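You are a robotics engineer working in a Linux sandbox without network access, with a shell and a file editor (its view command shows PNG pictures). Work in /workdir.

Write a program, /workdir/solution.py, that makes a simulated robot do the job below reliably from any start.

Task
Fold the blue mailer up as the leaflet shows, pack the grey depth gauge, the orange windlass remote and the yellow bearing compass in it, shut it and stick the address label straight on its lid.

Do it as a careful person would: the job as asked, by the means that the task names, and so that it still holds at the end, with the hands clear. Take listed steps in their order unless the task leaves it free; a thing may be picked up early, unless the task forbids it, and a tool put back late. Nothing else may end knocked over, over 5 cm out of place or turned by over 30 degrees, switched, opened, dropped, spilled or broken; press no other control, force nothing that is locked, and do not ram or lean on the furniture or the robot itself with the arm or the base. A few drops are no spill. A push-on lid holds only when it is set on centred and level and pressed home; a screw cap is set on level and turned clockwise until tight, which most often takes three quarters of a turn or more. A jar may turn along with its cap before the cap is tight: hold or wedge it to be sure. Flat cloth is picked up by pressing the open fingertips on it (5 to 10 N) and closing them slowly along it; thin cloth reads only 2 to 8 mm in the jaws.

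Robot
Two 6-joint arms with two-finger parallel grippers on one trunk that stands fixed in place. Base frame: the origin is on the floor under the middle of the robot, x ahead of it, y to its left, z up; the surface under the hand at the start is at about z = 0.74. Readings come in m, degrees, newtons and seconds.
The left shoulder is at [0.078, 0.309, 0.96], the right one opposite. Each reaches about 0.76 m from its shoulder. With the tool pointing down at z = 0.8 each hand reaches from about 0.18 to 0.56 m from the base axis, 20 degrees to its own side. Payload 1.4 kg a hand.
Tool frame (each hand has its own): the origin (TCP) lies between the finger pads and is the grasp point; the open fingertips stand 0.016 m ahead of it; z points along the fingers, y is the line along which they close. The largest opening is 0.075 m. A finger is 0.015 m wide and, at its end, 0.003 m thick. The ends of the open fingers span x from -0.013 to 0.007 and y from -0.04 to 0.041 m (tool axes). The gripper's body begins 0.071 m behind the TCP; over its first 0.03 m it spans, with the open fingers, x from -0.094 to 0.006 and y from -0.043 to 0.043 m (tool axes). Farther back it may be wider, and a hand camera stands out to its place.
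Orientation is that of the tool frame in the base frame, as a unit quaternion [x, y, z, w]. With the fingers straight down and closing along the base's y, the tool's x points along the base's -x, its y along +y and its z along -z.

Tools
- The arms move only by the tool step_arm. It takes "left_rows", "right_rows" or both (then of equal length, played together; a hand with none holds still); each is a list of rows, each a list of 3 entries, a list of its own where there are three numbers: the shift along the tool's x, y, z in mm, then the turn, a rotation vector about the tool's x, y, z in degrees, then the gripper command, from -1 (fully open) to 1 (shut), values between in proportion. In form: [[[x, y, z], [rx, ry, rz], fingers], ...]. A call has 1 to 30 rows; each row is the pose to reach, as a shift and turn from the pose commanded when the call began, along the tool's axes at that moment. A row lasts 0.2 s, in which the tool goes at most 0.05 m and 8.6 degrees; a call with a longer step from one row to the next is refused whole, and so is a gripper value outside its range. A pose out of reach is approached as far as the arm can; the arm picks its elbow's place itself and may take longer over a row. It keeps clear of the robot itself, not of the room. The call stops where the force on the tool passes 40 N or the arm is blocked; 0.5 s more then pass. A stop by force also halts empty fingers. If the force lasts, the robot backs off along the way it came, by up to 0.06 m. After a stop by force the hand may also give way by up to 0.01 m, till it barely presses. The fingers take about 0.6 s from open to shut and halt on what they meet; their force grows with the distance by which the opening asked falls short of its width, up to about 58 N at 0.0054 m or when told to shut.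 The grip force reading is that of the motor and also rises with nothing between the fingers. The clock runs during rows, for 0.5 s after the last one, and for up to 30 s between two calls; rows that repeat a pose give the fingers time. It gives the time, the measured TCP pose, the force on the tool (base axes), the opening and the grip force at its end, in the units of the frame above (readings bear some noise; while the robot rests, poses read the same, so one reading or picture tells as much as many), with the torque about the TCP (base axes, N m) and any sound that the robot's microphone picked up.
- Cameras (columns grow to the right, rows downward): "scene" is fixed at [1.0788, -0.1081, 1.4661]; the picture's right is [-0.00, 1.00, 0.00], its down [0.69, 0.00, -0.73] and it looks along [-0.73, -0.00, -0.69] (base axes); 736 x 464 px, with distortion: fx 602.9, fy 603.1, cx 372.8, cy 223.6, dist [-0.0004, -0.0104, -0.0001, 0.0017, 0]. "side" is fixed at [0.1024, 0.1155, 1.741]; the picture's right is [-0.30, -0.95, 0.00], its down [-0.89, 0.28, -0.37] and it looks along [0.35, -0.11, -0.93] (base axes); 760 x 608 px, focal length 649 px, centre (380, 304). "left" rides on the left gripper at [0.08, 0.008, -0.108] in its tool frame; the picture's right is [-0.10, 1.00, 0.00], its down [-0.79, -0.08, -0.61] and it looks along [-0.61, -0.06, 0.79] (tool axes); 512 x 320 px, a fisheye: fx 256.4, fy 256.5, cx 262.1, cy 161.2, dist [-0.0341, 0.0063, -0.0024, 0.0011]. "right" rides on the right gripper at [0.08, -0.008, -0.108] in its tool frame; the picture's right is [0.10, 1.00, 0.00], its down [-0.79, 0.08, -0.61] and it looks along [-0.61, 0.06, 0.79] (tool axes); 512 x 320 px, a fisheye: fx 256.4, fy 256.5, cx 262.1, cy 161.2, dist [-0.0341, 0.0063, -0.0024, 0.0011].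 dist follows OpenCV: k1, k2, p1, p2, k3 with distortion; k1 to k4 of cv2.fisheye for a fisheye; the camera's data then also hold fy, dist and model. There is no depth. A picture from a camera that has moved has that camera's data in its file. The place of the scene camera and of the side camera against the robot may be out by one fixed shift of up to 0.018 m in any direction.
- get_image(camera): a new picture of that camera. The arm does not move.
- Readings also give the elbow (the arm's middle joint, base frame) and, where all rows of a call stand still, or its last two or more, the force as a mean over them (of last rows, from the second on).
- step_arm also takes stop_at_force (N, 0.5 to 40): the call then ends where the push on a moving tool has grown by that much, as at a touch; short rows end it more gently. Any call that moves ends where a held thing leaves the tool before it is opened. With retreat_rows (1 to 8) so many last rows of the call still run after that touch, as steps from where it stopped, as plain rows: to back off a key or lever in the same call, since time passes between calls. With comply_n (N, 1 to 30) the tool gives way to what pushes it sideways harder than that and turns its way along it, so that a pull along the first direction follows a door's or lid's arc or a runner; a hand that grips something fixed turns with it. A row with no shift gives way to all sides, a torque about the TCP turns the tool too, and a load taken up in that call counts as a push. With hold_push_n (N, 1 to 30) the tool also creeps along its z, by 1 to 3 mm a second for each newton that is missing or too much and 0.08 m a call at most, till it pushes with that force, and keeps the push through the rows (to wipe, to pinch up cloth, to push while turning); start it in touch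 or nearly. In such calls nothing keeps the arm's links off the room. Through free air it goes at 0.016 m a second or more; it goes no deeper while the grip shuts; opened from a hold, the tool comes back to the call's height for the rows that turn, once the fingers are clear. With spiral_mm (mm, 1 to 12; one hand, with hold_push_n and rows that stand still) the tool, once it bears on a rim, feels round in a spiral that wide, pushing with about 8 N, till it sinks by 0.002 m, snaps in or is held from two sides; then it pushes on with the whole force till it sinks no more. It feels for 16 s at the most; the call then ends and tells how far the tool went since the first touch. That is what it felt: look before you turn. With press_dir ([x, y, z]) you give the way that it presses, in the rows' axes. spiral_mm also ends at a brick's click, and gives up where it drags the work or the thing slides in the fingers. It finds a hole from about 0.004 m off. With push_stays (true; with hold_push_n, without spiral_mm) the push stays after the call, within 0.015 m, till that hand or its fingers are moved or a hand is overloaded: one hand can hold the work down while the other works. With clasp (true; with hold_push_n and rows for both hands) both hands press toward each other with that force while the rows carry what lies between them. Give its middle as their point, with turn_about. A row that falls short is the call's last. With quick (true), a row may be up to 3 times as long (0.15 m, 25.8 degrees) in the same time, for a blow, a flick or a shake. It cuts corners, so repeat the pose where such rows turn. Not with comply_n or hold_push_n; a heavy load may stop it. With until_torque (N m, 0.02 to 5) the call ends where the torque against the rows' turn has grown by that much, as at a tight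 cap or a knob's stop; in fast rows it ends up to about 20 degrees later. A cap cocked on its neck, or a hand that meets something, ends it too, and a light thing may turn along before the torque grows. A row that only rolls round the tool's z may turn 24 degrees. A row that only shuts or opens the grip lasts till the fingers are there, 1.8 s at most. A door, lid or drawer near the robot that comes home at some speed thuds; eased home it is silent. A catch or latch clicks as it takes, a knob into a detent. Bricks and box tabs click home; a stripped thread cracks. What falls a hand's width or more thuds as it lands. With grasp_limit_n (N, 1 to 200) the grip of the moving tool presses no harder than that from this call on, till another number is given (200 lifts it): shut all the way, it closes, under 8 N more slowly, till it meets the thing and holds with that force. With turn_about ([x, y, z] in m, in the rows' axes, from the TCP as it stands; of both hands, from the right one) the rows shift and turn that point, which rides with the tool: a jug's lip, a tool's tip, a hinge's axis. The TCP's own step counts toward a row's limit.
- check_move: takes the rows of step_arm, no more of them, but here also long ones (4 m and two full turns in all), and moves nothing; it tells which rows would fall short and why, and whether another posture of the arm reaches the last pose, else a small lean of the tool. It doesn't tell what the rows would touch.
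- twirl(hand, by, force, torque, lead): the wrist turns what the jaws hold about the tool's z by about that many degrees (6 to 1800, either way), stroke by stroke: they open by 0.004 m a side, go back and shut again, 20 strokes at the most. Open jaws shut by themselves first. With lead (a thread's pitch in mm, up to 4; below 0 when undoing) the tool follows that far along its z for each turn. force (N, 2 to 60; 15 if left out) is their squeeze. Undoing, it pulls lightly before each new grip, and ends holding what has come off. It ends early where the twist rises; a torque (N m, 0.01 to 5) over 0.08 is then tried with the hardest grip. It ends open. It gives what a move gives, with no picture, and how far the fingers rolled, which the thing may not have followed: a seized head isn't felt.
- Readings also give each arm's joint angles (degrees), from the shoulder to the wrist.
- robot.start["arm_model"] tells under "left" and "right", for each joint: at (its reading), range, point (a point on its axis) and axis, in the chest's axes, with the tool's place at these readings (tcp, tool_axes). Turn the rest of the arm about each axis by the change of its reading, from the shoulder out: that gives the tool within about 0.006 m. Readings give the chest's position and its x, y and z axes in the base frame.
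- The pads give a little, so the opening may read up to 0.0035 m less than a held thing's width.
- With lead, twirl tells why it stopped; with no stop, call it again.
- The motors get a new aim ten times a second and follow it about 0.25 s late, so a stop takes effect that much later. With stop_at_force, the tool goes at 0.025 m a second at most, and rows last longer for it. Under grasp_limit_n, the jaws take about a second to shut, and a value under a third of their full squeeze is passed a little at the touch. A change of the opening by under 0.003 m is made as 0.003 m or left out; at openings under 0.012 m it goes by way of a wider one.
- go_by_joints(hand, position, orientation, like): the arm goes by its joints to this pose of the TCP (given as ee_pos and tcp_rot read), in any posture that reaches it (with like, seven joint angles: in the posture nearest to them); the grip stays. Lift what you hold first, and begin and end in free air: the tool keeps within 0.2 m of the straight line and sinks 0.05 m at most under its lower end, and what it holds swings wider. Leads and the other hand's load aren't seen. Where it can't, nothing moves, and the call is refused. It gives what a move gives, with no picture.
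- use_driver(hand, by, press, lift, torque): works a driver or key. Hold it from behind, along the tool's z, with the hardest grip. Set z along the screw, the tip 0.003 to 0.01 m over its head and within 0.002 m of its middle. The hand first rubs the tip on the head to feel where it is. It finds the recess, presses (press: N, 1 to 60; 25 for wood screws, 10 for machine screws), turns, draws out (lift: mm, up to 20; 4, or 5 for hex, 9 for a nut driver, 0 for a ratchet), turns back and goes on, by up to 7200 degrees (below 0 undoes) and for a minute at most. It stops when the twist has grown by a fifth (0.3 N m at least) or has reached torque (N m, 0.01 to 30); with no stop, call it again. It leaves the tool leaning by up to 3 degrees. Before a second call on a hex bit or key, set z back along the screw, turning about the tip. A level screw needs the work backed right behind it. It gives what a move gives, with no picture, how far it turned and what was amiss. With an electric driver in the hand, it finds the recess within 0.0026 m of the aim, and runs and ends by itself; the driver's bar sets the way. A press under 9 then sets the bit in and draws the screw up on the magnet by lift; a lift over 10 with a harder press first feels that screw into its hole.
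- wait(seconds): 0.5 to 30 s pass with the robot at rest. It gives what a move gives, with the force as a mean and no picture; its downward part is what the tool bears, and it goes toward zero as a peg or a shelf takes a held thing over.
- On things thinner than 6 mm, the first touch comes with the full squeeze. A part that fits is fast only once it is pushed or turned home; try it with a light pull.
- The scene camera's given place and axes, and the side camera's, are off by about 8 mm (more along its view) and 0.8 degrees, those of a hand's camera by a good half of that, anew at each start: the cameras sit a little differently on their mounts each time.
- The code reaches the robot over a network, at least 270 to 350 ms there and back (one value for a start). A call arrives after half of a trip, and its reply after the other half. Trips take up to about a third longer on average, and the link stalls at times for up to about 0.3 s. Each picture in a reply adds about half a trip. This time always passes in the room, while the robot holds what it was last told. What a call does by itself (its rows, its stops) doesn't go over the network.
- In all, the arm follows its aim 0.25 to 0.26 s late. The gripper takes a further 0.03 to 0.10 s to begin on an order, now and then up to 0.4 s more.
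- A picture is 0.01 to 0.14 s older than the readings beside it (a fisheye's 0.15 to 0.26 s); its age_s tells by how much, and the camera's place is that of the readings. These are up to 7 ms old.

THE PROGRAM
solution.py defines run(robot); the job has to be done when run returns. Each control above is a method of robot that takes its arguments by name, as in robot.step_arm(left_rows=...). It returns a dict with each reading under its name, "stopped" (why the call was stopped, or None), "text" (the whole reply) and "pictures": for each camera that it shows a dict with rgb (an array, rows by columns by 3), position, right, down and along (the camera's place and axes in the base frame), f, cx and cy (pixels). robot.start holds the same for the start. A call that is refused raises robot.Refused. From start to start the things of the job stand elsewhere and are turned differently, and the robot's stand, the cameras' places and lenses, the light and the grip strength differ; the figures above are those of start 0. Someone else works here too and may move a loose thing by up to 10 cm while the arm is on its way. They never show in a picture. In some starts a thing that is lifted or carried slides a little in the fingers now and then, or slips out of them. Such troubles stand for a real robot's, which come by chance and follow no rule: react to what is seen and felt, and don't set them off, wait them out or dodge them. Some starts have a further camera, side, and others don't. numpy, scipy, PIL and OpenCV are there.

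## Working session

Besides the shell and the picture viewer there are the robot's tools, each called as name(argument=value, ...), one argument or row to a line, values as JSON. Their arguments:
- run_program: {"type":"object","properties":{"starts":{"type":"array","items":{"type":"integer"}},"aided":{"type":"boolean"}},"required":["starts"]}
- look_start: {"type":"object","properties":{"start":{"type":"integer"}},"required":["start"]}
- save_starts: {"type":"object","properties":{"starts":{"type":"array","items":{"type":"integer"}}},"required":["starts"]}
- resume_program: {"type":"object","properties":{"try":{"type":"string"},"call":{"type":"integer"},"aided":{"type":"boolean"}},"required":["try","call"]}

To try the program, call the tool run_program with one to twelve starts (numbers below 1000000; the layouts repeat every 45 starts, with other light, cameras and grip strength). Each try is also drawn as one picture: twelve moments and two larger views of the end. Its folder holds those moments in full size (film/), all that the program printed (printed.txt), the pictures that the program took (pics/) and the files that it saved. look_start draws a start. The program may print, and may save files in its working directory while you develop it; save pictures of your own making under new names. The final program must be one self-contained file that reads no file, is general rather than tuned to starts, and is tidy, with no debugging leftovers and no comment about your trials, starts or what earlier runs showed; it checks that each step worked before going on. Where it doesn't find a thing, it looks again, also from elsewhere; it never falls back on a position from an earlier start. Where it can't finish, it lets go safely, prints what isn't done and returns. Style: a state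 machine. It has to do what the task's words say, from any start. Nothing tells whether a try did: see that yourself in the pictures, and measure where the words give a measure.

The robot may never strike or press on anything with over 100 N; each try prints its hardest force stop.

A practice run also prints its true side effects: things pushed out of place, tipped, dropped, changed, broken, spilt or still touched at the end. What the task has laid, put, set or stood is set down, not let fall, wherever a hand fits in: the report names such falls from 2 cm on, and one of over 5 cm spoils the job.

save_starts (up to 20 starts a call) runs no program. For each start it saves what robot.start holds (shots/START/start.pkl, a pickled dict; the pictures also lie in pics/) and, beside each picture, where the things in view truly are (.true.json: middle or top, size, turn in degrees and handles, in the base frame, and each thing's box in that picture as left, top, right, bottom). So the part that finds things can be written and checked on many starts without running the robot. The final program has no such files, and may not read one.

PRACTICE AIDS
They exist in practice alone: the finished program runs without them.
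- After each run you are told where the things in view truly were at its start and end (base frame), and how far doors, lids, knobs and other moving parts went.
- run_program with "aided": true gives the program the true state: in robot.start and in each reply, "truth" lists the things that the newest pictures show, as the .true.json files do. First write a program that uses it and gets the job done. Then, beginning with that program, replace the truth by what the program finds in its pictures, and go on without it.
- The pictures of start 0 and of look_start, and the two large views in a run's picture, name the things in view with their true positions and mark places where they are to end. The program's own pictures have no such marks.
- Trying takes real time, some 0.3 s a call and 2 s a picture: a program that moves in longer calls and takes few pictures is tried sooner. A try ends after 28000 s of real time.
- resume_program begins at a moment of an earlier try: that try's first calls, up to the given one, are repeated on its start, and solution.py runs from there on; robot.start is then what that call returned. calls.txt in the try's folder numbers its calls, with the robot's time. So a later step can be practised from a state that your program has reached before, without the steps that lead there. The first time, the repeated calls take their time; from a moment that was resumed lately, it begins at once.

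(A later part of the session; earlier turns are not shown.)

```bash
cd /workdir/dev; cat p10_base.py p15_body.py p20_model.py p25_view.py
```

```text
import math
import re

import cv2
import numpy as np
from scipy.optimize import least_squares
from scipy.spatial.transform import Rotation


# ---------------------------------------------------------------- rigid motions
# Most of these also take stacks of vectors, angles or frames.

X, Y, Z = np.eye(3)


def vector(*parts):
    return np.stack(np.broadcast_arrays(*parts), -1).astype(float)


def scaled(v, factor):
    return v * np.asarray(factor, float)[..., None]


def size(v):
    return np.sqrt((np.asarray(v, float) ** 2).sum(-1))


def unit(v):
    return scaled(v, 1 / np.maximum(size(v), 1e-12))


def cross(a, b):
    a, b = np.asarray(a, float), np.asarray(b, float)
    return a[..., [1, 2, 0]] * b[..., [2, 0, 1]] - a[..., [2, 0, 1]] * b[..., [1, 2, 0]]


def turn(axis, degrees):
    """Rotation matrix about an axis."""
    skew = cross(np.eye(3), unit(axis)[..., None, :])
    angle = np.radians(degrees)[..., None, None]
    return np.eye(3) + np.sin(angle) * skew + (1 - np.cos(angle)) * (skew @ skew)


def frame(rotation=np.eye(3), position=(0, 0, 0)):
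    m = np.zeros(np.broadcast_shapes(np.shape(rotation)[:-2], np.shape(position)[:-1]) + (4, 4))
    m[..., :3, :3], m[..., :3, 3], m[..., 3, 3] = rotation, position, 1
    return m


def shift(x, y, z):
    return frame(position=vector(x, y, z))


def turned(m, v):
    """The vector v, turned as the frame or rotation m is."""
    return (m[..., :3, :3] @ np.asarray(v, float)[..., None])[..., 0]


def carry(m, points):
    """The points, moved by the frame m."""
    return turned(m, points) + m[..., :3, 3]


def inverse(m):
    back = np.swapaxes(m[..., :3, :3], -1, -2)
    return frame(back, -turned(back, m[..., :3, 3]))


def hinge(point, axis, degrees):
    """A turn about the line through a point."""
    r = turn(axis, degrees)
    return frame(r, point - turned(r, point))


def rotvec(rotation):
    return Rotation.from_matrix(rotation).as_rotvec()


def small_motion(six):
    """Frame from a shift and a rotation vector."""
    return frame(turn(six[3:6], np.degrees(size(six[3:6]))), six[:3])


def apart(a, b):
    """Distance (m) and angle (degrees) between two frames."""
    cosine = ((a[..., :3, :3] * b[..., :3, :3]).sum((-1, -2)) - 1) / 2
    return size(a[..., :3, 3] - b[..., :3, 3]), np.degrees(np.arccos(np.clip(cosine, -1, 1)))


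def twist(point, axis):
    """Unit turn about a line as (shift of the origin, rotation vector)."""
    return np.concatenate(np.broadcast_arrays(cross(point, axis), axis), -1)


def free_twists(point, metres, degrees):
    """Six twists, one a column: shifts along and turns about the base's axes."""
    shifts = np.eye(3, 6) * np.broadcast_to(metres, 3)[:, None]
    return np.vstack([shifts, scaled(twist(point, np.eye(3)), np.radians(degrees))]).T


def twisted(m, six):
    """The frame m after a small twist."""
    return frame(small_motion(six)[:3, :3] @ m[:3, :3], m[:3, 3] + six[:3] + cross(six[3:], m[:3, 3]))


# ---------------------------------------------------------------- the arms

SIDE = {'left': 1, 'right': -1}
OTHER = {'left': 'right', 'right': 'left'}
UPPER_ARM, FOREARM, WRIST = 0.264, (0.245, 0.06), 0.074
TOOL = frame([[0, 0, 1], [0, 1, 0], [-1, 0, 0]], (0.1663, 0, -0.044))
LINKS = np.array([(0, 0, 0), (0.02, 0, 0), (0, 0, UPPER_ARM), (FOREARM[0], 0, FOREARM[1]), (WRIST, 0, 0), (0, 0, 0)])
JOINT_AXES = np.array([Z, Y, Y, Y, Z, X])
JOINT_LOW = np.array([-148, -88, -88, -88, -88, -118.0])
JOINT_HIGH = np.array([148, 118, 85, 88, 88, 118.0])
OPEN, TIP, CAMERA = 0.075, 0.0158, (0.08, 0, -0.108)


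class Linkage:
    """The joints and links of one arm; stand is how far its shoulder is off its nominal place."""

    def __init__(self, hand, stand=np.eye(4)):
        self.shoulder = shift(0.06, 0.3 * SIDE[hand], 0.96) @ stand

    def frames(self, q):
        """Frames after each joint, and last that of the tool."""
        joints, frames = frame(turn(JOINT_AXES, q), LINKS), [self.shoulder]
        for k in range(6):
            frames.append(frames[-1] @ joints[..., k, :, :])
        return np.stack(frames[1:] + [frames[-1] @ TOOL], -3)

    def tool(self, q):
        return self.frames(q)[..., 6, :, :]

    def solve(self, tool):
        """Joint angles for a tool pose, and how many degrees the arm keeps from being stretched out."""
        wrist = inverse(self.shoulder) @ tool @ inverse(TOOL)
        dx, dy, dz = np.moveaxis(wrist[..., :3, 3], -1, 0)
        yaw = np.arctan2(dy, dx)
        r = turn(Z, -np.degrees(yaw)) @ wrist[..., :3, :3]
        sway = np.arcsin(np.clip(r[..., 1, 0], -1, 1))
        pitch = (np.arctan2(-r[..., 2, 0], r[..., 0, 0]) + math.pi / 2) % (2 * math.pi) - math.pi / 2
        roll = np.arctan2(-r[..., 1, 2], r[..., 1, 1])
        out, up = np.hypot(dx, dy) - 0.02 - WRIST * np.cos(pitch), dz + WRIST * np.sin(pitch)
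        forearm, span = math.hypot(*FOREARM), np.hypot(out, up)
        reach = UPPER_ARM + forearm
        d = np.clip(span, 0.05, reach - 1e-6)
        lift = np.arccos((UPPER_ARM ** 2 + d * d - forearm ** 2) / (2 * UPPER_ARM * d))
        bend = np.arccos((UPPER_ARM ** 2 + forearm ** 2 - d * d) / (2 * UPPER_ARM * forearm))
        shoulder = np.arctan2(out, up) - lift
        elbow = math.pi / 2 - bend + math.atan2(FOREARM[1], FOREARM[0])
        return np.degrees(vector(yaw, shoulder, elbow, pitch - shoulder - elbow, sway, roll)), (reach - span) * 600


def joint_twists(frames):
    """[joint, twist] for the frames of a linkage."""
    return twist(frames[..., :6, :3, 3], turned(frames[..., :6, :, :], JOINT_AXES))


def joint_torques(frames, point, force):
    twists = joint_twists(frames)
    return (twists[..., :3] * force[..., None, :] + twists[..., 3:] * cross(point, force)[..., None, :]).sum(-1)


def joint_margin(q):
    return np.minimum(q - JOINT_LOW, JOINT_HIGH - q).min(-1)


def pose_of(hand, reading):
    return frame(Rotation.from_quat(reading[hand + '_tcp_rot']).as_matrix(), reading[hand + '_ee_pos'])


def leaning(yaw, about_x=0, about_y=0):
    """The tool's orientation: fingers down, turned about the vertical, then leant about its own x and y."""
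    return turn(Z, yaw) @ np.diag([-1.0, 1, -1]) @ turn(X, about_x) @ turn(Y, about_y)


def tool_at(rotation, point, tool_point=(0, 0, TIP)):
    """The tool pose that puts a point of the tool at a place."""
    return frame(rotation, point - turned(rotation, tool_point))


# ---------------------------------------------------------------- the robot's shape, as balls (x, y, z, radius)

def row_of_balls(a, b, radius, count):
    return [(*p, radius) for p in np.linspace(a, b, count)]


def finger_balls():
    """One finger in the tool frame, its inner face at y = 0."""
    balls = []
    for z, half in ((0.014, 0.002), (0.009, 0.0022), (0.002, 0.0026), (-0.007, 0.0032), (-0.018, 0.0045),
                    (-0.03, 0.007), (-0.044, 0.01), (-0.058, 0.012)):
        heel = -0.006 - (0.016 - z) if z > -0.04 else -0.075 if z > -0.05 else -0.094
        balls += row_of_balls((0.007 - half, half, z), (heel + 1.4 * half, half, z), half,
                              2 + int((0.007 - heel) / 0.022))
    return np.array(balls)


FINGER = finger_balls()
PALM = np.array(
    [(x, y, -0.083, 0.014) for x in (-0.082, -0.056, -0.032, -0.006) for y in (-0.031, 0, 0.031)]
    + row_of_balls((-0.044, 0, -0.105), (-0.044, 0, -0.175), 0.032, 4)
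    + [(-0.083, 0, -0.102, 0.018), (0.088, 0, -0.117, 0.022)]
    + row_of_balls((0, 0, -0.125), (0.06, 0, -0.118), 0.01, 4))
SHUT_HAND = np.vstack([FINGER, FINGER * (1, -1, 1, 1), PALM])
JAW = np.r_[np.ones(len(FINGER)), -np.ones(len(FINGER)), np.zeros(len(PALM))]
ARM = ((1, np.array(row_of_balls((0, 0, 0), (0, 0, UPPER_ARM), 0.045, 6))),
       (2, np.array(row_of_balls((0.04, 0, 0.055), (0.21, 0, 0.06), 0.042, 5) + [(0.245, 0, 0.06, 0.048)])),
       (3, np.array([(0.074, 0, 0.06, 0.04), (0.035, 0, 0.05, 0.036)])))
HAND = len(SHUT_HAND)
BASE = np.array([(0.0325, 0, 0.84), (0.1325, 0.43, 0.025)])


def moved_balls(m, balls):
    centres = balls[..., :3] @ np.swapaxes(m[..., :3, :3], -1, -2) + m[..., None, :3, 3]
    return np.concatenate([centres, np.broadcast_to(balls[..., 3:], centres.shape[:-1] + (1,))], -1)


def arm_balls(frames, opening):
    """The hand and the arm in the base frame; the fingers come first."""
    hand = SHUT_HAND + scaled(JAW, opening)[..., None] * (0, 0.5, 0, 0)
    return np.concatenate([moved_balls(frames[..., 6, :, :], hand)]
                          + [moved_balls(frames[..., k, :, :], balls) for k, balls in ARM], -2)


def ball_gap(a, b):
    """The least gap between two sets of balls."""
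    a, b = a.astype(np.float32), np.swapaxes(b, -1, -2).astype(np.float32)
    squares = (a[..., :3] ** 2).sum(-1, keepdims=True) - 2 * a[..., :3] @ b[..., :3, :]
    squares += (b[..., :3, :] ** 2).sum(-2, keepdims=True)
    return ((np.sqrt(abs(squares)) - b[..., 3:, :]).min(-1) - a[..., 3]).min(-1)


def box_gaps(balls, middle, half):
    outside = abs(balls[..., :3] - middle) - half
    return size(np.maximum(outside, 0)) + np.minimum(outside.max(-1), 0) - balls[..., 3]


# ---------------------------------------------------------------- the mailer
# Its own frame lies on the table under the middle of the floor panel: u (x) points to the
# back wall, v (y) to the left. Outlines are in mm, for the flat blank.

TABLE = 0.74
CARD = 0.003


def mirrored(half):
    return list(half) + [(u, -v) for u, v in reversed(half)]


def mailer_panels():
    """name: (parent, point on the crease, crease axis, outline)"""
    tuck = [(248.4, 87.5), (286, 87.5), (294.4, 85.8), (301.6, 81), (306.3, 74), (308, 65.5)]
    panels = {
        'floor': (None, (0, 0), Z, mirrored([(-61.5, 103.3), (61.5, 103.3)])),
        'front': ('floor', (-61.5, 0), Y, mirrored([(-128.3, 100), (-61.5, 100)])),
        'back': ('floor', (61.5, 0), -Y, mirrored([(61.5, 100), (128.5, 100)])),
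        'lid': ('back', (128.5, 0), -Y, mirrored([(128.5, 92), (248.4, 92)])),
        'tuck': ('lid', (248.4, 0), -Y, mirrored(tuck)),
    }
    ear = [(65, 100), (65, 155), (67.5, 157.5), (111, 157.5), (124, 133), (126.3, 100)]
    wing = [(130, 92), (133.5, 105), (144, 121), (161, 136.5), (182, 150.5), (221, 150.5), (241, 92)]
    for name, s in SIDE.items():
        for part, parent, crease, outline in (
                ('front ear', 'front', 100, [(-u, v) for u, v in ear]),
                ('back ear', 'back', 100, ear),
                ('outer', 'floor', 103.3, [(-63, 103.3), (-63, 170.3), (63, 170.3), (63, 103.3)]),
                ('top', name + ' outer', 170.3, [(-59, 170.3), (-59, 177.1), (59, 177.1), (59, 170.3)]),
                ('inner', name + ' top', 177.1, [(-58.5, 177.1), (-56.5, 242.5), (56.5, 242.5), (58.5, 177.1)]),
                ('wing', 'lid', 92, wing)):
            panels[name + ' ' + part] = (parent, (0, s * crease), s * X, [(u, s * v) for u, v in outline])
    result = {}
    for name, (parent, point, axis, outline) in panels.items():
        outline = np.array(outline, float) / 1000
        if cv2.contourArea(outline.astype(np.float32), oriented=True) < 0:
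            outline = outline[::-1]
        result[name] = (parent, np.array([point[0] / 1000, point[1] / 1000, CARD / 2]), axis, outline)
    return result


PANELS = mailer_panels()
NAMES = list(PANELS)
CREASE_POINTS, CREASE_AXES = (np.array([panel[k] for panel in PANELS.values()]) for k in (1, 2))


class Mailer:
    """Where the mailer lies and how far each crease is folded, in degrees."""

    def __init__(self, place, folds=()):
        self.place = place
        self.folds = {name: 0.0 for name in NAMES[1:]} | dict(folds)

    def folded(self, folds):
        return Mailer(self.place, self.folds | folds)

    def frames(self):
        """For each panel the frame that takes it from the flat blank to where it is."""
        frames = [self.place]
        for name, own in zip(NAMES[1:], hinge(CREASE_POINTS[1:], CREASE_AXES[1:], list(self.folds.values()))):
            frames.append(frames[NAMES.index(PANELS[name][0])] @ own)
        return np.array(frames)

    def panel(self, name):
        return self.frames()[NAMES.index(name)]


# ---------------------------------------------------------------- pictures

COLOURS = {'wood': (0.27, -0.3), 'green': (-0.31, -0.13), 'blue': (-0.4, 0.35), 'teal': (-0.7, 0.12),
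           'orange': (0.66, -0.76), 'yellow': (0.17, -1.1), 'grey': (-0.03, -0.02)}
SHADES = list(COLOURS) + ['dark', 'white', 'unseen']


class View:
    """A picture, its lens and the place of its camera."""

    def __init__(self, picture):
        self.rgb = np.asarray(picture['rgb'])
        self.size = np.array(self.rgb.shape[1::-1])
        self.focal = np.array([picture['f'], picture.get('fy') or picture['f']], float)
        self.centre = np.array([picture['cx'], picture['cy']], float)
        self.fisheye = picture.get('model') == 'fisheye'
        self.dist = np.zeros(5) if picture.get('dist') is None else np.array(picture['dist'], float)
        u, _, vt = np.linalg.svd(np.array([picture['right'], picture['down'], picture['along']], float).T)
        self.pose = frame(u @ vt, picture['position'])
        self.slack = np.zeros((6, 0))
        self.robot = np.zeros((0, 4))
        self.mask = np.zeros(self.rgb.shape[:2], np.uint8)
        self.smooth = cv2.GaussianBlur(self.rgb.astype(np.float32), (0, 0), 0.7)
        red, green, blue = np.moveaxis(self.smooth, 2, 0)
        self.blueness = (blue - red) / (blue + red + 20)
        self.light = np.log(red + green + blue + 30)
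        self.shades = None

    @property
    def eye(self):
        return self.pose[:3, 3]

    def lens(self, local):
        """Pixels of points that are given in the camera's own frame."""
        x, y, z = np.moveaxis(local, -1, 0)
        k = self.dist
        if self.fisheye:
            r = np.hypot(x, y) + 1e-12
            t = np.minimum(np.arctan2(r, z), 1.6)
            s = t * (1 + t ** 2 * (k[0] + t ** 2 * (k[1] + t ** 2 * (k[2] + t ** 2 * k[3])))) / r
            x, y = x * s, y * s
        else:
            x, y = x / np.maximum(z, 0.01), y / np.maximum(z, 0.01)
            r2 = np.minimum(x * x + y * y, 1.0)
            s = 1 + r2 * (k[0] + r2 * (k[1] + r2 * k[4]))
            x, y = (x * s + 2 * k[2] * x * y + k[3] * (r2 + 2 * x * x),
                    y * s + 2 * k[3] * x * y + k[2] * (r2 + 2 * y * y))
        return np.stack([x, y], -1) * self.focal + self.centre

    def project(self, points):
        return self.lens((np.asarray(points, float) - self.eye) @ self.pose[:3, :3])

    def shows(self, pixels, margin=3):
        inside = ((pixels > margin) & (pixels < self.size - 1 - margin)).all(-1)
        x, y = np.moveaxis(np.clip(pixels, 0, self.size - 1).round().astype(int), -1, 0)
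        return inside & (self.mask[y, x] == 0)

    def sample(self, image, pixels):
        pixels = pixels.astype(np.float32)
        return cv2.remap(image, pixels[..., 0], pixels[..., 1], cv2.INTER_LINEAR, borderMode=cv2.BORDER_REPLICATE)

    def hidden(self, points):
        """Whether the robot's arms or base stand between the camera and these points."""
        rays = points - self.eye
        length = np.linalg.norm(rays, axis=1)
        rays = rays / length[:, None]
        balls = self.robot[:, :3] - self.eye
        along = rays @ balls.T
        miss = (balls ** 2).sum(1) - along ** 2
        blocked = ((miss < self.robot[:, 3] ** 2) & (along > 0) & (along < length[:, None])).any(1)
        ends = (np.array([BASE[0] - BASE[1], BASE[0] + BASE[1]]) - self.eye)[:, None] / (rays + 1e-12)
        enter, leave = ends.min(0).max(1), ends.max(0).min(1)
        return blocked | ((enter < leave) & (enter > 0) & (enter < length))

    def classify(self):
        """For each pixel the index of its shade; COLOURS holds the logarithms of red and of blue over green."""
        tint = np.log((self.smooth[..., ::2] + 8) / (self.smooth[..., 1:2] + 8))
        shades = np.argmin([size(tint - colour) for colour in COLOURS.values()], 0)
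        grey, level = shades == SHADES.index('grey'), self.smooth.mean(2)
        shades[grey & (level < 125)], shades[grey & (level > 180)] = SHADES.index('dark'), SHADES.index('white')
        unseen, local = self.mask.copy(), (self.robot[:, :3] - self.eye) @ self.pose[:3, :3]
        for centre, radius in zip(local, self.robot[:, 3]):
            if centre[2] > radius:
                cv2.circle(unseen, self.lens(centre).round().astype(int), int(self.focal[0] * radius / size(centre)), 1, -1)
        return np.where(unseen, SHADES.index('unseen'), shades)

    def evidence(self, own, other):
        """For each pixel: 1 where it has one of the own shades, -1 where it has one of the other ones, else 0."""
        if self.shades is None:
            self.shades = self.classify()
        return np.array([(shade in own) - (shade in other) for shade in SHADES], np.float32)[self.shades]

    def from_above(self, image, height, xs, ys):
        """The image as it lies on a level plane; 0 where the view does not show the plane."""
        grid = vector(xs[:, None], ys, height)
        pixels = self.project(grid)
        return self.sample(image, pixels) * (self.shows(pixels) & ((grid - self.eye) @ self.pose[:3, 2] > 0.02))
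```

```bash
cd /workdir/dev; cat p40_arm.py p42_room.py
```

```text
# ---------------------------------------------------------------- moving the arms

STIFFNESS = np.radians([80, 80, 80, 10, 10, 10.0])
FRICTION = np.array([0.16, 0.38, 0.25, 0.24, 0.26, 0.22])
SLACK = np.array([0.15, 0.15, 0.2, 0.25, 0.2, 0.25])
SAG = np.array([0, 0.05, 0.08, 0.45, 0.28, 0])
LINK_MASSES = np.array([0, 1.2, 0.98, 0.47, 0.36, 0.6])
LINK_CENTRES = np.array([(0, 0, 0), (0, 0, 0.13), (0.12, 0, 0.05), (0.06, 0, 0.05), (0.03, 0, 0), (0.08, 0, 0)])


class Setback(Exception):
    """A step did not go as it should."""


def gravity_torque(frames):
    borne = np.triu(np.ones((6, 6))) * LINK_MASSES
    centres = borne @ carry(frames[..., :6, :, :], LINK_CENTRES)
    twists = joint_twists(frames)
    return -9.81 * (twists[..., 2] * borne.sum(1) + (twists[..., 3:] * cross(centres, Z)).sum(-1))


class Step:
    """A true pose of the tool with its opening, and the force that the point `at` is to exert there.

    `card` is the mailer as it will then be, `touch` names the panels that the fingers may touch, and `told` is the
    opening asked for where it differs from the one expected.
    """

    def __init__(self, pose, opening, force=(0, 0, 0), at=None, card=None, touch=(), told=None, moment=(0, 0, 0)):
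        self.pose, self.opening, self.force, self.moment = pose, opening, np.asarray(force, float), np.asarray(moment, float)
        self.at = carry(pose, (0, 0, TIP)) if at is None else at
        self.card, self.touch, self.told = card, touch, opening if told is None else told

    def boosted(self, factor):
        return Step(self.pose, self.opening, self.force * factor, self.at, self.card, self.touch, self.told, self.moment)

    def yielding(self, frames):
        """How far each joint's aim has to lie beyond its place for the force."""
        return (joint_torques(frames, self.at, self.force) + (joint_twists(frames)[..., 3:] * self.moment[..., None, :]).sum(-1)) / STIFFNESS


class Arm:
    """One arm: what it was last told, and how its readings relate to where it truly is."""

    def __init__(self, hand, reading):
        self.hand = hand
        self.nominal, self.true = Linkage(hand), Linkage(hand)
        self.read(reading)
        self.aim, self.grip = self.reading.copy(), self.opening
        self.errors = np.array([np.zeros(6), SAG])
        self.mount = np.eye(4)
        self.seen, self.trim, self.heading, self.load = np.zeros((4, 6))
        self.goal, self.step, self.adrift = self.reading.copy(), None, False

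    def read(self, reading):
        self.reading = self.nominal.solve(pose_of(self.hand, reading))[0]
        self.opening = reading[self.hand + '_opening']
        self.squeeze = reading[self.hand + '_grasp_force']
        self.force = np.array(reading[self.hand + '_ft_force'])

    def error(self, q):
        """How far the joints truly are from these readings: by a fixed amount, and by the weight on each."""
        return self.errors[0] + self.errors[1] * gravity_torque(self.nominal.frames(q)) + self.seen

    def joints_at(self, q):
        return q + self.error(q)

    def reading_at(self, joints):
        return joints - self.error(joints - self.errors[0])

    @property
    def joints(self):
        return self.joints_at(self.reading)

    @property
    def pose(self):
        return self.true.tool(self.joints)

    @property
    def meant(self):
        """The true pose that the arm was last sent to."""
        return self.true.tool(self.joints_at(self.goal))

    def row(self, goal, load, opening):
        """The aim that brings the joints to goal against their friction and a load."""
        self.heading = np.where(abs(goal - self.goal) > 0.02, np.sign(goal - self.goal), self.heading)
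        self.goal, self.load = goal, load
        return np.clip(goal + load + self.trim + FRICTION * self.heading, JOINT_LOW + 0.3, JOINT_HIGH - 0.3), opening

    def resync(self):
        self.aim, self.goal = self.reading.copy(), self.reading.copy()
        self.heading, self.load = np.zeros((2, 6))
        self.adrift = True


class Motion:
    """Plays steps on the robot and keeps both arms' state."""

    def __init__(self, robot):
        self.robot, self.reply, self.clicks = robot, robot.start, 0
        self.arms = {hand: Arm(hand, robot.start) for hand in SIDE}

    def take(self, reply):
        self.reply = reply
        self.clicks += sum(line.count('click') for line in reply['text'].splitlines() if line.startswith('heard'))
        for arm in self.arms.values():
            arm.read(reply)

    def wait(self, seconds):
        self.take(self.robot.wait(seconds=seconds))

    def anchor(self, hand):
        """In free air: tells the robot outright where the arm is to be, so that both count their moves from there."""
        arm = self.arms[hand]
        arm.resync()
        pose = arm.nominal.tool(arm.aim)
        self.take(self.robot.go_by_joints(hand=hand, position=pose[:3, 3].tolist(), like=self.reply[hand + '_joint angles'],
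                                          orientation=Rotation.from_matrix(pose[:3, :3]).as_quat().tolist()))
        arm.trim, arm.adrift = np.zeros(6), False

    def rows_for(self, paths, speed, rate):
        """The rows for each hand, and for each row the number of the step that it leads to."""
        rows, numbers, shares = {hand: [] for hand in paths}, [], np.linspace(0, 1, 5)[:, None]
        for k in range(max(len(path) for path in paths.values())):
            legs, count = {}, 1
            for hand, path in paths.items():
                arm, step = self.arms[hand], path[min(k, len(path) - 1)]
                joints = arm.true.solve(step.pose)[0]
                goal, load = arm.reading_at(joints), step.yielding(arm.true.frames(joints))
                legs[hand] = (arm.goal, goal, arm.load, load, step.told)
                for extra, most, most_turn in ((0, speed, rate), (1, 0.035, 6.5)):
                    poses = arm.nominal.tool((arm.goal + extra * arm.load) * (1 - shares) + (goal + extra * load) * shares)
                    way, angle = 4 * np.max(apart(poses[:-1], poses[1:]), axis=1)
                    count = max(count, math.ceil(max(way / most, angle / most_turn) - 0.01))
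            for hand, (a, b, load_a, load_b, opening) in legs.items():
                for t in np.arange(1, count + 1) / count:
                    rows[hand].append(self.arms[hand].row(a + t * (b - a), load_a + t * (load_b - load_a), opening))
            numbers += [k] * count
        return rows, numbers

    def play(self, paths, speed=0.03, rate=6.5, slips=0, **options):
        """Goes through the steps of one or both hands.

        speed (m) and rate (degrees) are the most for one row; slips is how often a hold may be lost on the way.
        """
        rows, numbers = self.rows_for(paths, speed, rate)
        for k in range(0, len(numbers), 30):
            call = {}
            for hand, aims in rows.items():
                arm = self.arms[hand]
                back = inverse(arm.nominal.tool(arm.aim))
                moves = [(back @ arm.nominal.tool(q), opening) for q, opening in aims[k:k + 30]]
                call[hand + '_rows'] = [[(m[:3, 3] * 1000).tolist(), np.degrees(rotvec(m[:3, :3])).tolist(),
                                         float(np.clip(1 - 2 * opening / OPEN, -1, 1))] for m, opening in moves]
                arm.aim, arm.grip = aims[k:k + 30][-1]
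            self.take(self.robot.step_arm(**call, **options))
            if self.reply['stopped'] or 'out of reach' in self.reply['text']:
                holds = {hand: [arm.step] for hand, arm in self.arms.items() if hand not in paths and arm.load.any()}
                for hand in SIDE if self.reply['stopped'] else paths:
                    self.arms[hand].resync()
                slip = re.search(r'row (\d+).*left the tool', self.reply['stopped'] or '')
                if slip and slips:
                    rest = {hand: path[min(numbers[k + int(slip[1]) - 1], len(path) - 1):] for hand, path in paths.items()}
                    return self.play(rest | holds, speed, rate, slips - 1, **options)
                raise Setback(self.reply['stopped'] or 'the arm fell short of a pose')
        for hand, path in paths.items():
            self.arms[hand].step = path[-1]

    def move(self, hand, steps, **options):
        self.play({hand: steps if isinstance(steps, list) else [steps]}, **options)

    def bear(self, hand, steps, boost=1.0, **options):
        """Goes through steps that push on something, with as much more or less force as it takes to keep up."""
        arm = self.arms[hand]
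        for step in steps:
            self.move(hand, step.boosted(boost), **options)
            if size(step.force) > 0.5:
                torques = joint_torques(arm.true.frames(arm.joints), step.at, step.force)
                lack = torques @ (arm.goal - arm.reading) / (torques @ (torques / STIFFNESS))
                boost = float(np.clip(boost + 0.5 * lack, 0.3, 2.2))
        return boost

    def settle(self, hands, within=0.0012):
        """In free air: takes up what the joints still lack of their goal."""
        for attempt in range(3):
            paths = {}
            for hand in hands:
                arm = self.arms[hand]
                pose, (way, angle) = arm.meant, apart(arm.pose, arm.meant)
                lack = arm.goal - arm.reading
                if abs(lack).max() > 4:
                    arm.resync()
                    paths[hand] = [Step(pose, arm.grip)]
                elif way > within or angle > 0.6:
                    arm.trim = np.clip(arm.trim + 0.8 * lack, -2, 2)
                    arm.goal = np.where(abs(lack) > 0.08, arm.reading, arm.goal)
                    paths[hand] = [Step(pose, arm.grip)]
            if not paths:
                return
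            self.play(paths)


# ---------------------------------------------------------------- keeping clear
# Margins are scaled so that 0 is a touch or a limit and 1 is comfortable.

BERTH = np.r_[np.clip(0.25 * (TIP - SHUT_HAND[:, 2]), 0.004, 0.012), np.full(sum(len(b) for _, b in ARM), 0.015)]
FINGERS, FINGERTIPS = np.flatnonzero(JAW), np.flatnonzero(SHUT_HAND[:, 2] > 0.005)


def panel_gaps(balls, frames, far=0.03):
    """[..., ball, panel]: the gap between the two, up to far."""
    flat = balls.reshape(-1, 4)
    normals = frames[:, :3, 2]
    heights = abs(flat[:, :3] @ normals.T - (normals * frames[:, :3, 3]).sum(1) - CARD / 2) - CARD / 2
    gaps = np.full(heights.shape, far)
    for k, (m, bounds) in enumerate(zip(frames, BOUNDS)):
        near = np.flatnonzero(heights[:, k] - flat[:, 3] < far)
        beside = ((flat[near, :3] - m[:3, 3]) @ (m[:3, :2] @ bounds[:, :2].T) - bounds[:, 2]).max(1)
        gaps[near, k] = np.minimum(np.hypot(np.maximum(beside, 0), np.maximum(heights[near, k], 0)) - flat[near, 3], far)
    return gaps.reshape(balls.shape[:-1] + (len(frames),))


class Posture:
    """An arm at some true joint angles: where it is, and where the robot's own guard takes it to be."""

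    def __init__(self, arm, joints, opening, load=0, held=None):
        aim = arm.reading_at(joints) + load
        frames = arm.true.frames(joints)
        self.margin = (joint_margin(aim) - 1.5) / 10
        self.balls, self.told = arm_balls(frames, opening), arm_balls(arm.nominal.frames(aim), opening)
        self.held = None if held is None else moved_balls(frames[..., 6, :, :], held)

    def margin_to(self, other):
        gap = np.minimum(ball_gap(self.balls, other.balls) - 0.002, ball_gap(self.told, other.told) - 0.007)
        if self.held is not None:
            gap = np.minimum(gap, ball_gap(self.held, other.balls))
        return gap / 0.015


class Room:
    """What the arms must keep clear of: the table, the robot itself, and boxes around the things on the table."""

    def __init__(self):
        self.boxes = {}

    def add(self, name, place, half):
        self.boxes[name] = (inverse(place), np.array(half))

    def gaps(self, balls):
        gaps = box_gaps(balls, *BASE)
        for back, half in self.boxes.values():
            gaps = np.minimum(gaps, box_gaps(moved_balls(back, balls), 0, half))
        return gaps

    def margins(self, posture, card, other, touch=()):
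        """[..., 6]: margins to the joints' ends, the robot, the other arm, the things, the table and the card."""
        balls, told = posture.balls, posture.told[..., :HAND, :]
        own = np.minimum(box_gaps(told, *BASE).min(-1), ball_gap(told, posture.told[..., HAND:HAND + 6, :])) - 0.007
        things = ((self.gaps(balls) - 0.002) / BERTH).min(-1)
        table, panels = balls[..., 2] - balls[..., 3] - TABLE, panel_gaps(balls, card)
        if touch:
            table[..., FINGERTIPS] = panels[..., FINGERTIPS, :] = 1
            for name in touch:
                panels[..., FINGERS, NAMES.index(name)] = 1
        table, panels = (table / BERTH).min(-1), (panels.min(-1) / BERTH).min(-1)
        if posture.held is not None:
            held = posture.held
            things = np.minimum(things, self.gaps(held).min(-1) / 0.012)
            table = np.minimum(table, (held[..., 2] - held[..., 3] - TABLE).min(-1) / 0.012)
            panels = np.minimum(panels, panel_gaps(held, card).min((-1, -2)) / 0.012)
        return vector(posture.margin, own / 0.012, 2 if other is None else posture.margin_to(other), things, table, panels)

    def route(self, arm, end, opening, card, other, held=None):
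        """True joint angles to go through from where the arm is to end, or None."""
        def margin(joints):
            return self.margins(Posture(arm, joints, opening, held=held), card, other)[..., 1:].min(-1)

        ends = np.array([arm.joints_at(arm.goal), end])
        end_poses, end_margins = arm.true.tool(ends), margin(ends) - 0.15

        def clear(a, b):
            joints = np.linspace(a, b, int(abs(b - a).sum() / 2.5) + 3)
            way, angle = apart(arm.true.tool(joints)[:, None], end_poses)
            return (margin(joints) > np.minimum((end_margins + 12 * way + 0.01 * angle).min(1), 1.3)).all()

        if clear(*ends):
            return [end]
        random = np.random.default_rng(0)
        trees = [[[ends[0]]], [[end]]]
        for attempt in range(400):
            own, facing = trees[attempt % 2], trees[1 - attempt % 2]
            branch = own[int(random.random() ** 2 * len(own))]
            pose = arm.true.tool(branch[-1])
            way = unit(random.normal(size=3) * min(1.0, attempt / 20) + Z - pose[:3, 2]) * random.uniform(0.03, 0.2)
            joints, stretch = arm.true.solve(shift(*way) @ pose)
            if len(branch) > 1:
                joints[3:] += random.random() ** 2 * (facing[0][0] - joints)[3:]
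            joints = np.clip(joints, JOINT_LOW + 10, JOINT_HIGH - 10)
            if stretch < 3 or not clear(branch[-1], joints):
                continue
            own.append(branch + [joints])
            for far in sorted(facing, key=lambda b: abs(b[-1] - joints).sum())[:3]:
                if clear(joints, far[-1]):
                    path = own[-1] + far[::-1]
                    return (path[::-1] if attempt % 2 else path)[1:]
        return None


def optimise(rate, low, high, random, count=240, rounds=5):
    """The best of many tries within the bounds; rate gives the score of each row of a stack of them."""
    low, high = np.array(low, float), np.array(high, float)
    tries = random.uniform(low, high, (2 * count, len(low)))
    scores = rate(tries)
    for k in range(rounds):
        best = np.argsort(-scores)[:max(4, 30 >> k)]
        noise = random.normal(size=(count, len(low))) * (high - low) * 0.16 * 0.65 ** k
        new = np.clip(tries[random.choice(best, count)] + noise * (random.random(noise.shape) < 0.7), low, high)
        tries, scores = np.vstack([tries[best], new]), np.r_[scores[best], rate(new)]
    return tries[scores.argmax()], scores.max()
```

```bash
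cd /workdir/dev; cat p45_eyes.py p50_work.py x_dev.py
```

```text
# ---------------------------------------------------------------- looking

def own_hand_mask(view, tool, opening):
    """Where a hand camera's picture shows the hand itself, or nothing."""
    finger = np.array([(0.007, 0, 0.016), (0.007, 0.003, 0.016), (-0.005, 0, 0.016), (-0.005, 0.003, 0.016),
                       (0.007, 0.007, -0.018), (0.007, 0.022, -0.055), (0.007, 0.022, -0.068), (0.007, 0, -0.068),
                       (-0.05, 0, -0.033), (-0.094, 0, -0.05), (-0.094, 0, -0.068)]) + (0, opening / 2, 0)
    palm = np.array([(x, y, z) for x in (-0.094, 0.008) for y in (-0.05, 0, 0.05) for z in (-0.062, -0.1)])
    mask = np.zeros(view.rgb.shape[:2], np.uint8)
    for part in (finger, finger * (1, -1, 1), palm):
        cv2.fillConvexPoly(mask, cv2.convexHull(view.project(carry(tool, part)).round().astype(np.int32)), 1)
    rim = cv2.morphologyEx((view.smooth.max(2) < 14).astype(np.uint8), cv2.MORPH_OPEN, np.ones((5, 5), np.uint8))
    rim[:, 70:-70] = 0
    return cv2.dilate(mask | rim, np.ones((7, 7), np.uint8))


class Eyes:
    """Takes pictures with the cameras' corrected places, and calibrates the arms and cameras on the flat blank."""

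    ERROR_DOUBT = np.array([(1, 1, 1, 3, 2.5, 2.5), (0, 0.05, 0.12, 0.2, 0.2, 0)])
    STAND_DOUBT = np.array([0.01, 0.008, 0.006, 0.01, 0.02, 0.001])
    MOUNT_DOUBT = np.array([0.004, 0.004, 0.008, 0.007, 0.007, 0.007])

    def __init__(self, motion):
        self.robot, self.arms = motion.robot, motion.arms
        self.fixed = {name: None for name in self.robot.start['pictures'] if name not in SIDE}
        self.calibrated = False

    def view(self, camera):
        view = View(self.robot.get_image(camera=camera)['pictures'][camera])
        view.camera = camera
        margin = (0, 0, 0, 0.008 if self.calibrated else 0.02)
        view.robot = np.vstack([arm_balls(arm.true.frames(arm.joints), arm.opening) + margin
                                for hand, arm in self.arms.items() if hand != camera])
        if camera in SIDE:
            arm = self.arms[camera]
            arm.seen = np.zeros(6)
            view.reading = arm.reading
            view.nominal = inverse(arm.nominal.tool(arm.reading)) @ view.pose
            view.pose = arm.pose @ view.nominal @ arm.mount
            view.mask = own_hand_mask(view, arm.pose, arm.opening)
            view.slack = (joint_twists(arm.true.frames(arm.joints)).T * np.radians(SLACK) if self.calibrated
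                          else free_twists(view.eye, 0.012, 3))
        elif self.fixed[camera] is None:
            view.slack = free_twists(view.eye, 0.008, 0.6)
        else:
            view.pose, view.slack = self.fixed[camera], free_twists(view.eye, 0.001, 0.1)
        return view

    def learn(self, fit):
        """Keeps what a fit shows of where each hand is."""
        for k, view in enumerate(fit.views):
            if view.camera in SIDE:
                self.arms[view.camera].seen = SLACK * fit.x[fit.part(2 + k)]

    def calibrate(self, place, views):
        """Finds the joints' errors, the cameras' places and the blank's place; returns it and the misfit."""
        sights = []
        for view in views:
            fit = Fit(Mailer(place), [view], np.zeros((6, 0)), {}, rounds=11)
            if view.camera in SIDE and fit.quality > 0.5:
                doubt = view.slack @ np.linalg.inv(fit.information[-6:, -6:] + np.eye(6)) @ view.slack.T
                frames = self.arms[view.camera].nominal.frames(view.reading)
                slack = joint_twists(frames).T * np.radians(SLACK)
                whiten = np.linalg.inv(np.linalg.cholesky(doubt + slack @ slack.T))
                sights.append((view, np.array([np.ones(6), gravity_torque(frames)]), whiten))

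        def unpack(x):
            arms = {hand: (part[:12].reshape(2, 6) * self.ERROR_DOUBT + (0 * SAG, SAG),
                           Linkage(hand, small_motion(part[12:18] * self.STAND_DOUBT)),
                           small_motion(part[18:] * self.MOUNT_DOUBT))
                    for hand, part in zip(SIDE, x[3:].reshape(2, 24))}
            return place @ frame(turn(Z, x[2]), (0.01 * x[0], 0.01 * x[1], 0)) @ inverse(place), arms

        def misfits(x):
            moved, arms = unpack(x)
            rows = []
            for view, terms, whiten in sights:
                errors, linkage, mount = arms[view.camera]
                camera = linkage.tool(view.reading + (errors * terms).sum(0)) @ view.nominal @ mount
                seen = moved @ view.pose
                off = rotvec(seen[:3, :3] @ camera[:3, :3].T)
                rows.append(whiten @ np.r_[seen[:3, 3] - camera[:3, 3] - cross(off, camera[:3, 3]), off])
            return np.array(rows)

        x, weights = np.zeros(51), np.ones((len(sights), 1))
        for _ in range(4):
            x = least_squares(lambda x: np.r_[(misfits(x) * weights).ravel(), x], x, max_nfev=6, x_scale=1.0).x
            sizes = np.sqrt((misfits(x) ** 2).mean(1))
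            weights = 1 / np.sqrt(1 + (sizes[:, None] / 1.5) ** 4)
        moved, arms = unpack(x)
        for hand, arm in self.arms.items():
            arm.errors, arm.true, arm.mount = arms[hand]
        for view in views:
            if view.camera in self.fixed:
                self.fixed[view.camera] = moved @ view.pose
        good = [view.camera for (view, _, _), size in zip(sights, sizes) if size < 2]
        self.calibrated = min(good.count(hand) for hand in SIDE) >= 5
        return moved @ place, sizes


# ---------------------------------------------------------------- moving about and watching the mailer

def level_doubt(place, metres, degrees, lift=0.0, tilt=0.0):
    return free_twists(place[:3, 3], (metres, metres, lift), (tilt, tilt, degrees))


class Manoeuvre:
    """Named lists of steps, and further margins and a liking by which to choose among such manoeuvres."""

    def __init__(self, margins=(), liking=0.0, **parts):
        self.parts, self.margins, self.liking = parts, margins, liking

    def __getitem__(self, name):
        return self.parts[name]

    @property
    def steps(self):
        return [step for part in self.parts.values() for step in part]


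class Workplace:
    """The robot, the room and the mailer as they are known, and the ways to move among them and look again."""

    def __init__(self, robot):
        self.motion = Motion(robot)
        self.arms = self.motion.arms
        self.eyes = Eyes(self.motion)
        self.room = Room()
        self.random = np.random.default_rng(0)
        self.mailer = None

    def posture(self, hand):
        arm = self.arms[hand]
        return Posture(arm, arm.joints_at(arm.goal), max(arm.opening, arm.grip), arm.load)

    def sweep(self, hand, manoeuvre):
        """All the room that an arm takes in a manoeuvre, as one posture."""
        arm, steps = self.arms[hand], [step for step in manoeuvre.steps if step.card is not None]
        posture = Posture(arm, np.array([arm.true.solve(step.pose)[0] for step in steps]),
                          np.array([step.opening for step in steps]))
        keep = np.r_[0:2 * len(FINGER):3, 2 * len(FINGER):posture.balls.shape[1]]
        posture.balls, posture.told = posture.balls[:, keep].reshape(-1, 4), posture.told[:, keep].reshape(-1, 4)
        return posture

    def margins(self, hand, manoeuvre, other):
        """[..., margin]: the least margins of a manoeuvre, or of a stack of them."""
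        arm, steps = self.arms[hand], [step for step in manoeuvre.steps if step.card is not None]
        solved = [arm.true.solve(step.pose) for step in steps]
        reach = np.min([np.minimum(joint_margin(joints) + 4, stretch - 3) for joints, stretch in solved], 0) / 10
        least = np.full(reach.shape + (6,), 2.0)
        least[..., 0] = reach
        near = reach > min(0, np.median(reach))
        least[~near, 1:] = -3
        for step, (joints, _) in zip(steps, solved):
            load = step.yielding(arm.true.frames(joints))
            posture = Posture(arm, joints[near], np.broadcast_to(step.opening, reach.shape)[near], load[near])
            least[near] = np.minimum(least[near], self.room.margins(posture, step.card.frames(), other, step.touch))
        return np.concatenate([least] + [np.broadcast_to(m, reach.shape)[..., None] for m in manoeuvre.margins], -1)

    def plan(self, hand, build, bounds, other=None):
        """The arguments of build, within bounds, that give the best manoeuvre, and its least margin."""
        def rate(tries):
            manoeuvre = build(*tries.T)
            margins = self.margins(hand, manoeuvre, other)
            least = margins.min(-1)
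            return (np.minimum(least, 0.9) + 0.3 * np.clip(margins, -3, 1.6).mean(-1)
                    + manoeuvre.liking * np.clip(least + 0.5, 0, 1))

        best = optimise(rate, *zip(*bounds), self.random)[0]
        return best, self.margins(hand, build(*best[:, None]), other).min()

    def travel(self, hand, pose, opening, held=None, settle=True):
        """Takes a hand through free air to a pose."""
        arm = self.arms[hand]
        if arm.adrift:
            self.motion.anchor(hand)
        way, angle = apart(arm.meant, pose)
        if way > 0.12 or angle > 25:
            arm.seen = np.zeros(6)
        end = arm.true.solve(pose)[0]
        route = self.room.route(arm, end, max(opening, arm.opening), self.mailer.frames(), self.posture(OTHER[hand]), held)
        if route is None:
            raise Setback(f'no free way for the {hand} hand')
        self.motion.move(hand, [Step(arm.true.tool(joints), opening) for joints in route])
        if settle:
            self.motion.settle([hand])

    def park(self, hand, opening=OPEN):
        """Takes a hand aside, its camera toward the mailer."""
        s = SIDE[hand]
        self.travel(hand, frame(leaning(-70 * s, 0, -10), (0.31, 0.36 * s, 0.97)), opening, settle=False)

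    def look(self, cameras, metres=0.003, degrees=1.0, folds=(), lift=0.0, tilt=0.0):
        """Fits the mailer to new pictures; the arguments say how far it may be from where it was taken to be."""
        views = [self.eyes.view(camera) for camera in cameras]
        doubt = {name: 0.7 for name in NAMES[1:]} | dict(folds)
        poses = [view.pose for view in views]
        fit = Fit(self.mailer, views, level_doubt(self.mailer.place, metres, degrees, lift, tilt), doubt)
        if fit.quality < 0.62:
            for view, pose in zip(views, poses):
                view.pose = pose
            guess = seek(views, self.mailer, 0.11, 35, {}, self.random)
            other = Fit(guess, views, level_doubt(guess.place, 0.005, 2.5, lift, tilt), doubt)
            fit = other if other.quality > fit.quality + 0.1 else fit
        self.eyes.learn(fit)
        self.mailer = fit.mailer
        return fit

    def gaze(self, hand, point, opening=OPEN, bearing=None):
        """Takes a hand to where its camera has a clear view of a point, if it can from the given bearing."""
        arm, card = self.arms[hand], self.mailer.frames()

        def build(yaw, about_x, about_y, distance, up):
            rotation = leaning(yaw, about_x, about_y)
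            way = turned(rotation, turned(turn(Y, -up), Z))
            eye = point - scaled(way, distance)
            pose = tool_at(rotation, eye, CAMERA)
            joints = arm.true.solve(pose)[0]
            hidden = first_hits(card, point + 0.005 * Z, np.atleast_2d(eye))[0] < 1
            wish = 0 if bearing is None else 0.5 * way @ bearing
            return Manoeuvre([(-way[..., 2] - 0.5) / 0.2, 2 - 3 * hidden],
                             wish - abs(joints - arm.joints).sum(-1) / 900, hover=[Step(pose, opening, card=self.mailer)])

        best, margin = self.plan(hand, build, [(-180, 180), (-45, 45), (-45, 35), (0.2, 0.32), (42, 58)], self.posture(OTHER[hand]))
        if margin < 0.3:
            raise Setback(f'no place for the {hand} hand to look from')
        self.travel(hand, build(*best)['hover'][0].pose, opening, settle=False)

    def sights_of(self, hand, count):
        """Joint angles from which a hand's camera looks at the blank."""
        yaw, about_x, about_y, u, v, height = self.random.uniform(
            (-180, -45, -40, -0.08, -0.06, 0.18), (180, 45, 35, 0.16, 0.14, 0.3), (60 * count, 6)).T
        rotation = leaning(yaw, about_x, about_y)
        gaze = turned(rotation, (-0.61, 0, 0.79))
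        eye = carry(self.mailer.place, vector(u, SIDE[hand] * v, 0)) + scaled(gaze, height / gaze[:, 2])
        joints, stretch = self.arms[hand].true.solve(tool_at(rotation, eye, CAMERA))
        good = (gaze[:, 2] < -0.6) & (rotation[:, 2, 2] < -0.6) & (np.minimum(joint_margin(joints), stretch) > 8)
        return joints[good][:count]

    def next_sights(self, seen):
        """For both hands at once: the sights most unlike those so far that a straight move leads to."""
        card, choices = self.mailer.frames(), []
        starts = {hand: arm.joints_at(arm.goal) for hand, arm in self.arms.items()}
        for pair in zip(*(self.sights_of(hand, 400) for hand in SIDE)):
            ends = dict(zip(SIDE, pair))
            postures = {hand: Posture(self.arms[hand], np.linspace(starts[hand], ends[hand], 16), OPEN) for hand in SIDE}
            margins = np.min([self.room.margins(postures[hand], card, postures[OTHER[hand]])[:, 1:].min(1)
                              for hand in SIDE], 0)
            if margins[-1] > 1.6 and margins.min() > min(1.6, margins[0] - 0.1):
                novelty = sum(min([80.0] + [size(ends[hand] - old[hand]) for old in seen]) for hand in SIDE)
                choices.append((novelty - 0.25 * max(abs(ends[hand] - starts[hand]).sum() for hand in SIDE), ends))
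                if len(choices) == 6:
                    break
        if not choices:
            raise Setback('no free place to look at the blank from')
        return max(choices, key=lambda choice: choice[0])[1]

    def find_blank(self):
        """The flat blank's place from the fixed cameras; returns their views."""
        views = [self.eyes.view(camera) for camera in self.eyes.fixed]
        place = search(views, BLANK, TABLE, 0.006, 4)[0]
        fit = Fit(Mailer(place), views, level_doubt(place, 0.012, 2.5), {})
        if fit.quality < 0.35:
            raise Setback('the flat mailer is not to be seen')
        self.mailer = fit.mailer
        return views

    def survey(self):
        """Looks at the flat blank from many sides with both hands, to learn where the hands truly are."""
        self.find_blank()
        place = self.mailer.place
        self.room.add('leaflet', place @ shift(0.5, 0, 0.17), (0.15, 0.3, 0.17))
        self.room.add('all', place @ shift(0, 0, 0), (0.5, 0.2, 0.015))
        for hand, s in SIDE.items():
            self.room.add(hand, place @ shift(0.15, 0.42 * s, 0.045), (0.35, 0.24, 0.045))
        seen, views = [], []
        for _ in range(8):
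            seen.append(self.next_sights(seen))
            self.motion.play({hand: [Step(arm.true.tool(seen[-1][hand]), OPEN)] * 2 for hand, arm in self.arms.items()},
                             speed=0.035)
            views += [self.eyes.view(hand) for hand in SIDE]
        views += [self.eyes.view(camera) for camera in self.eyes.fixed]
        place, self.sizes = self.eyes.calibrate(place, views)
        self.mailer = Mailer(place)
        for name in ('all', *SIDE):
            del self.room.boxes[name]
        if not self.eyes.calibrated:
            raise Setback('the views of the blank do not agree')


# ---- development harness
import pickle, glob, os, time
np.set_printoptions(precision=3,suppress=True,linewidth=200)
class Spy:
    def __init__(s,robot,n=0): s.r=robot; s.n=n; s.truth=robot.start.get('truth') or []; s.log=[]; s.job=None; s.tag=''
    def __getattr__(s,k):
        a=getattr(s.r,k)
        if k in('start','Refused') or not callable(a): return a
        def f(**kw):
            r=a(**kw); s.n+=1; s.truth=r.get('truth') or s.truth
            if k=='get_image' and s.job:
                j=s.job; s.log.append(dict(n=s.n,tag=s.tag,cam=kw['camera'],pic=r['pictures'][kw['camera']],truth=s.truth,state=freeze(j)))
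            elif r.get('stopped') or any(w in r.get('text','') for w in('out of reach','sound','click','heard')): print('  !!',s.n,r.get('stopped'),[l[:150] for l in r['text'].split('\n') if not l.startswith(('left_','right_','chest','time'))])
            return r
        return f
def freeze(j):
    def plain(o):
        if isinstance(o,dict): return {k:plain(v) for k,v in o.items() if k not in('robot','pictures','truth','arm_model','random')}
        if isinstance(o,(list,tuple)): return type(o)(plain(v) for v in o)
        if type(o).__name__ in('Step','Arm','Motion','Eyes','Room','Mailer','Linkage','Job','Workplace','Thing','Label') or o is j: return dict(__cls=type(o).__name__,**plain({k:v for k,v in o.__dict__.items() if not(k=='arms' and o is not j)}))
        if isinstance(o,np.ndarray): return o.copy()
        return o
    return plain(j)
def thaw(d,robot,cls=None):
    def build(o):
        if isinstance(o,dict) and '__cls' in o:
            x=object.__new__(cls if o is d and cls else globals()[o['__cls']]); x.__dict__.update({k:build(v) for k,v in o.items() if k!='__cls'}); return x
        if isinstance(o,dict): return {k:build(v) for k,v in o.items()}
        if isinstance(o,(list,tuple)): return type(o)(build(v) for v in o)
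        return o.copy() if isinstance(o,np.ndarray) else o
    j=build(d); j.motion.arms=j.eyes.arms=j.arms; j.motion.robot=j.eyes.robot=robot; j.random=np.random.default_rng(1); j.motion.clicks=0
    return j
SHORT=lambda n:n.replace('blue mailer ','').replace('lid wing','wing').replace('wall top','top').replace(' wall','').replace('lid tuck','tuck').replace('tuck flap','tuck')
def true_folds(j): return {SHORT(t['name']):t['now'] for t in j.motion.robot.truth if 'now' in t}
def brief(F): return ' '.join('%s=%.0f'%(k.replace('right ','R').replace('left ','L').replace(' ear','E'),v) for k,v in F.items() if abs(v)>=1.5)
def say(j,tag,h=None):
    s=''
    if h:
        a=j.arms[h]; P=inverse(j.mailer.place)@a.pose
        s='%s tip %s op %.1f sq %.0f F %s'%(h[0],(carry(P,(0,0,0.016))*1000).round(1),a.opening*1000,a.squeeze,(j.mailer.place[:3,:3].T@a.force).round())
    m=[t for t in j.motion.robot.truth if t['name']=='blue mailer']
    print(j.motion.robot.n,tag,s,'|',brief(true_folds(j)),'|',*((m[0]['centre'],m[0]['yaw']+90,m[0]['tilt']) if m and 'lag' not in tag else ()))
def checkpoint(j,name):
    pickle.dump((j.motion.robot.n,freeze(j)),open('cp_%s.pkl'%name,'wb')); print('CHECKPOINT',name,j.motion.robot.n,'t',j.motion.reply['time'])
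def stored(run,name):
    if isinstance(name,int): return [(l['n'],l['state']) for l in pickle.load(open(glob.glob('/workdir/runs/%s*/log.pkl'%run)[0],'rb')) if l['n']==name][0]
    return pickle.load(open(glob.glob('/workdir/runs/%s*/cp_%s.pkl'%(run,name))[0],'rb'))
def begin(robot,cls,resume=None):
    spy=Spy(robot)
    if resume:
        spy.n,d=stored(*resume); j=thaw(d,spy,cls)
    else: j=cls(spy)
    spy.job=j; return j
def finish(j): pickle.dump(j.motion.robot.log,open('log.pkl','wb'))
def load(run,name):
    class R: start={}
    n,d=stored(run,name); return thaw(d,Spy(R(),n))

def sync(j):
    j.eyes.view('scene'); j.mailer=j.mailer.folded(true_folds(j))
def pause(j,s):
    while s>0: j.motion.take(j.motion.robot.wait(seconds=min(s,30))); s-=30

MN='ik own other things table card'.split()
def report(j,h,build,p,other=None): return '%s %s'%(np.round(p,3),j.margins(h,build(*np.array(p)[:,None]),other)[0].round(1))
```

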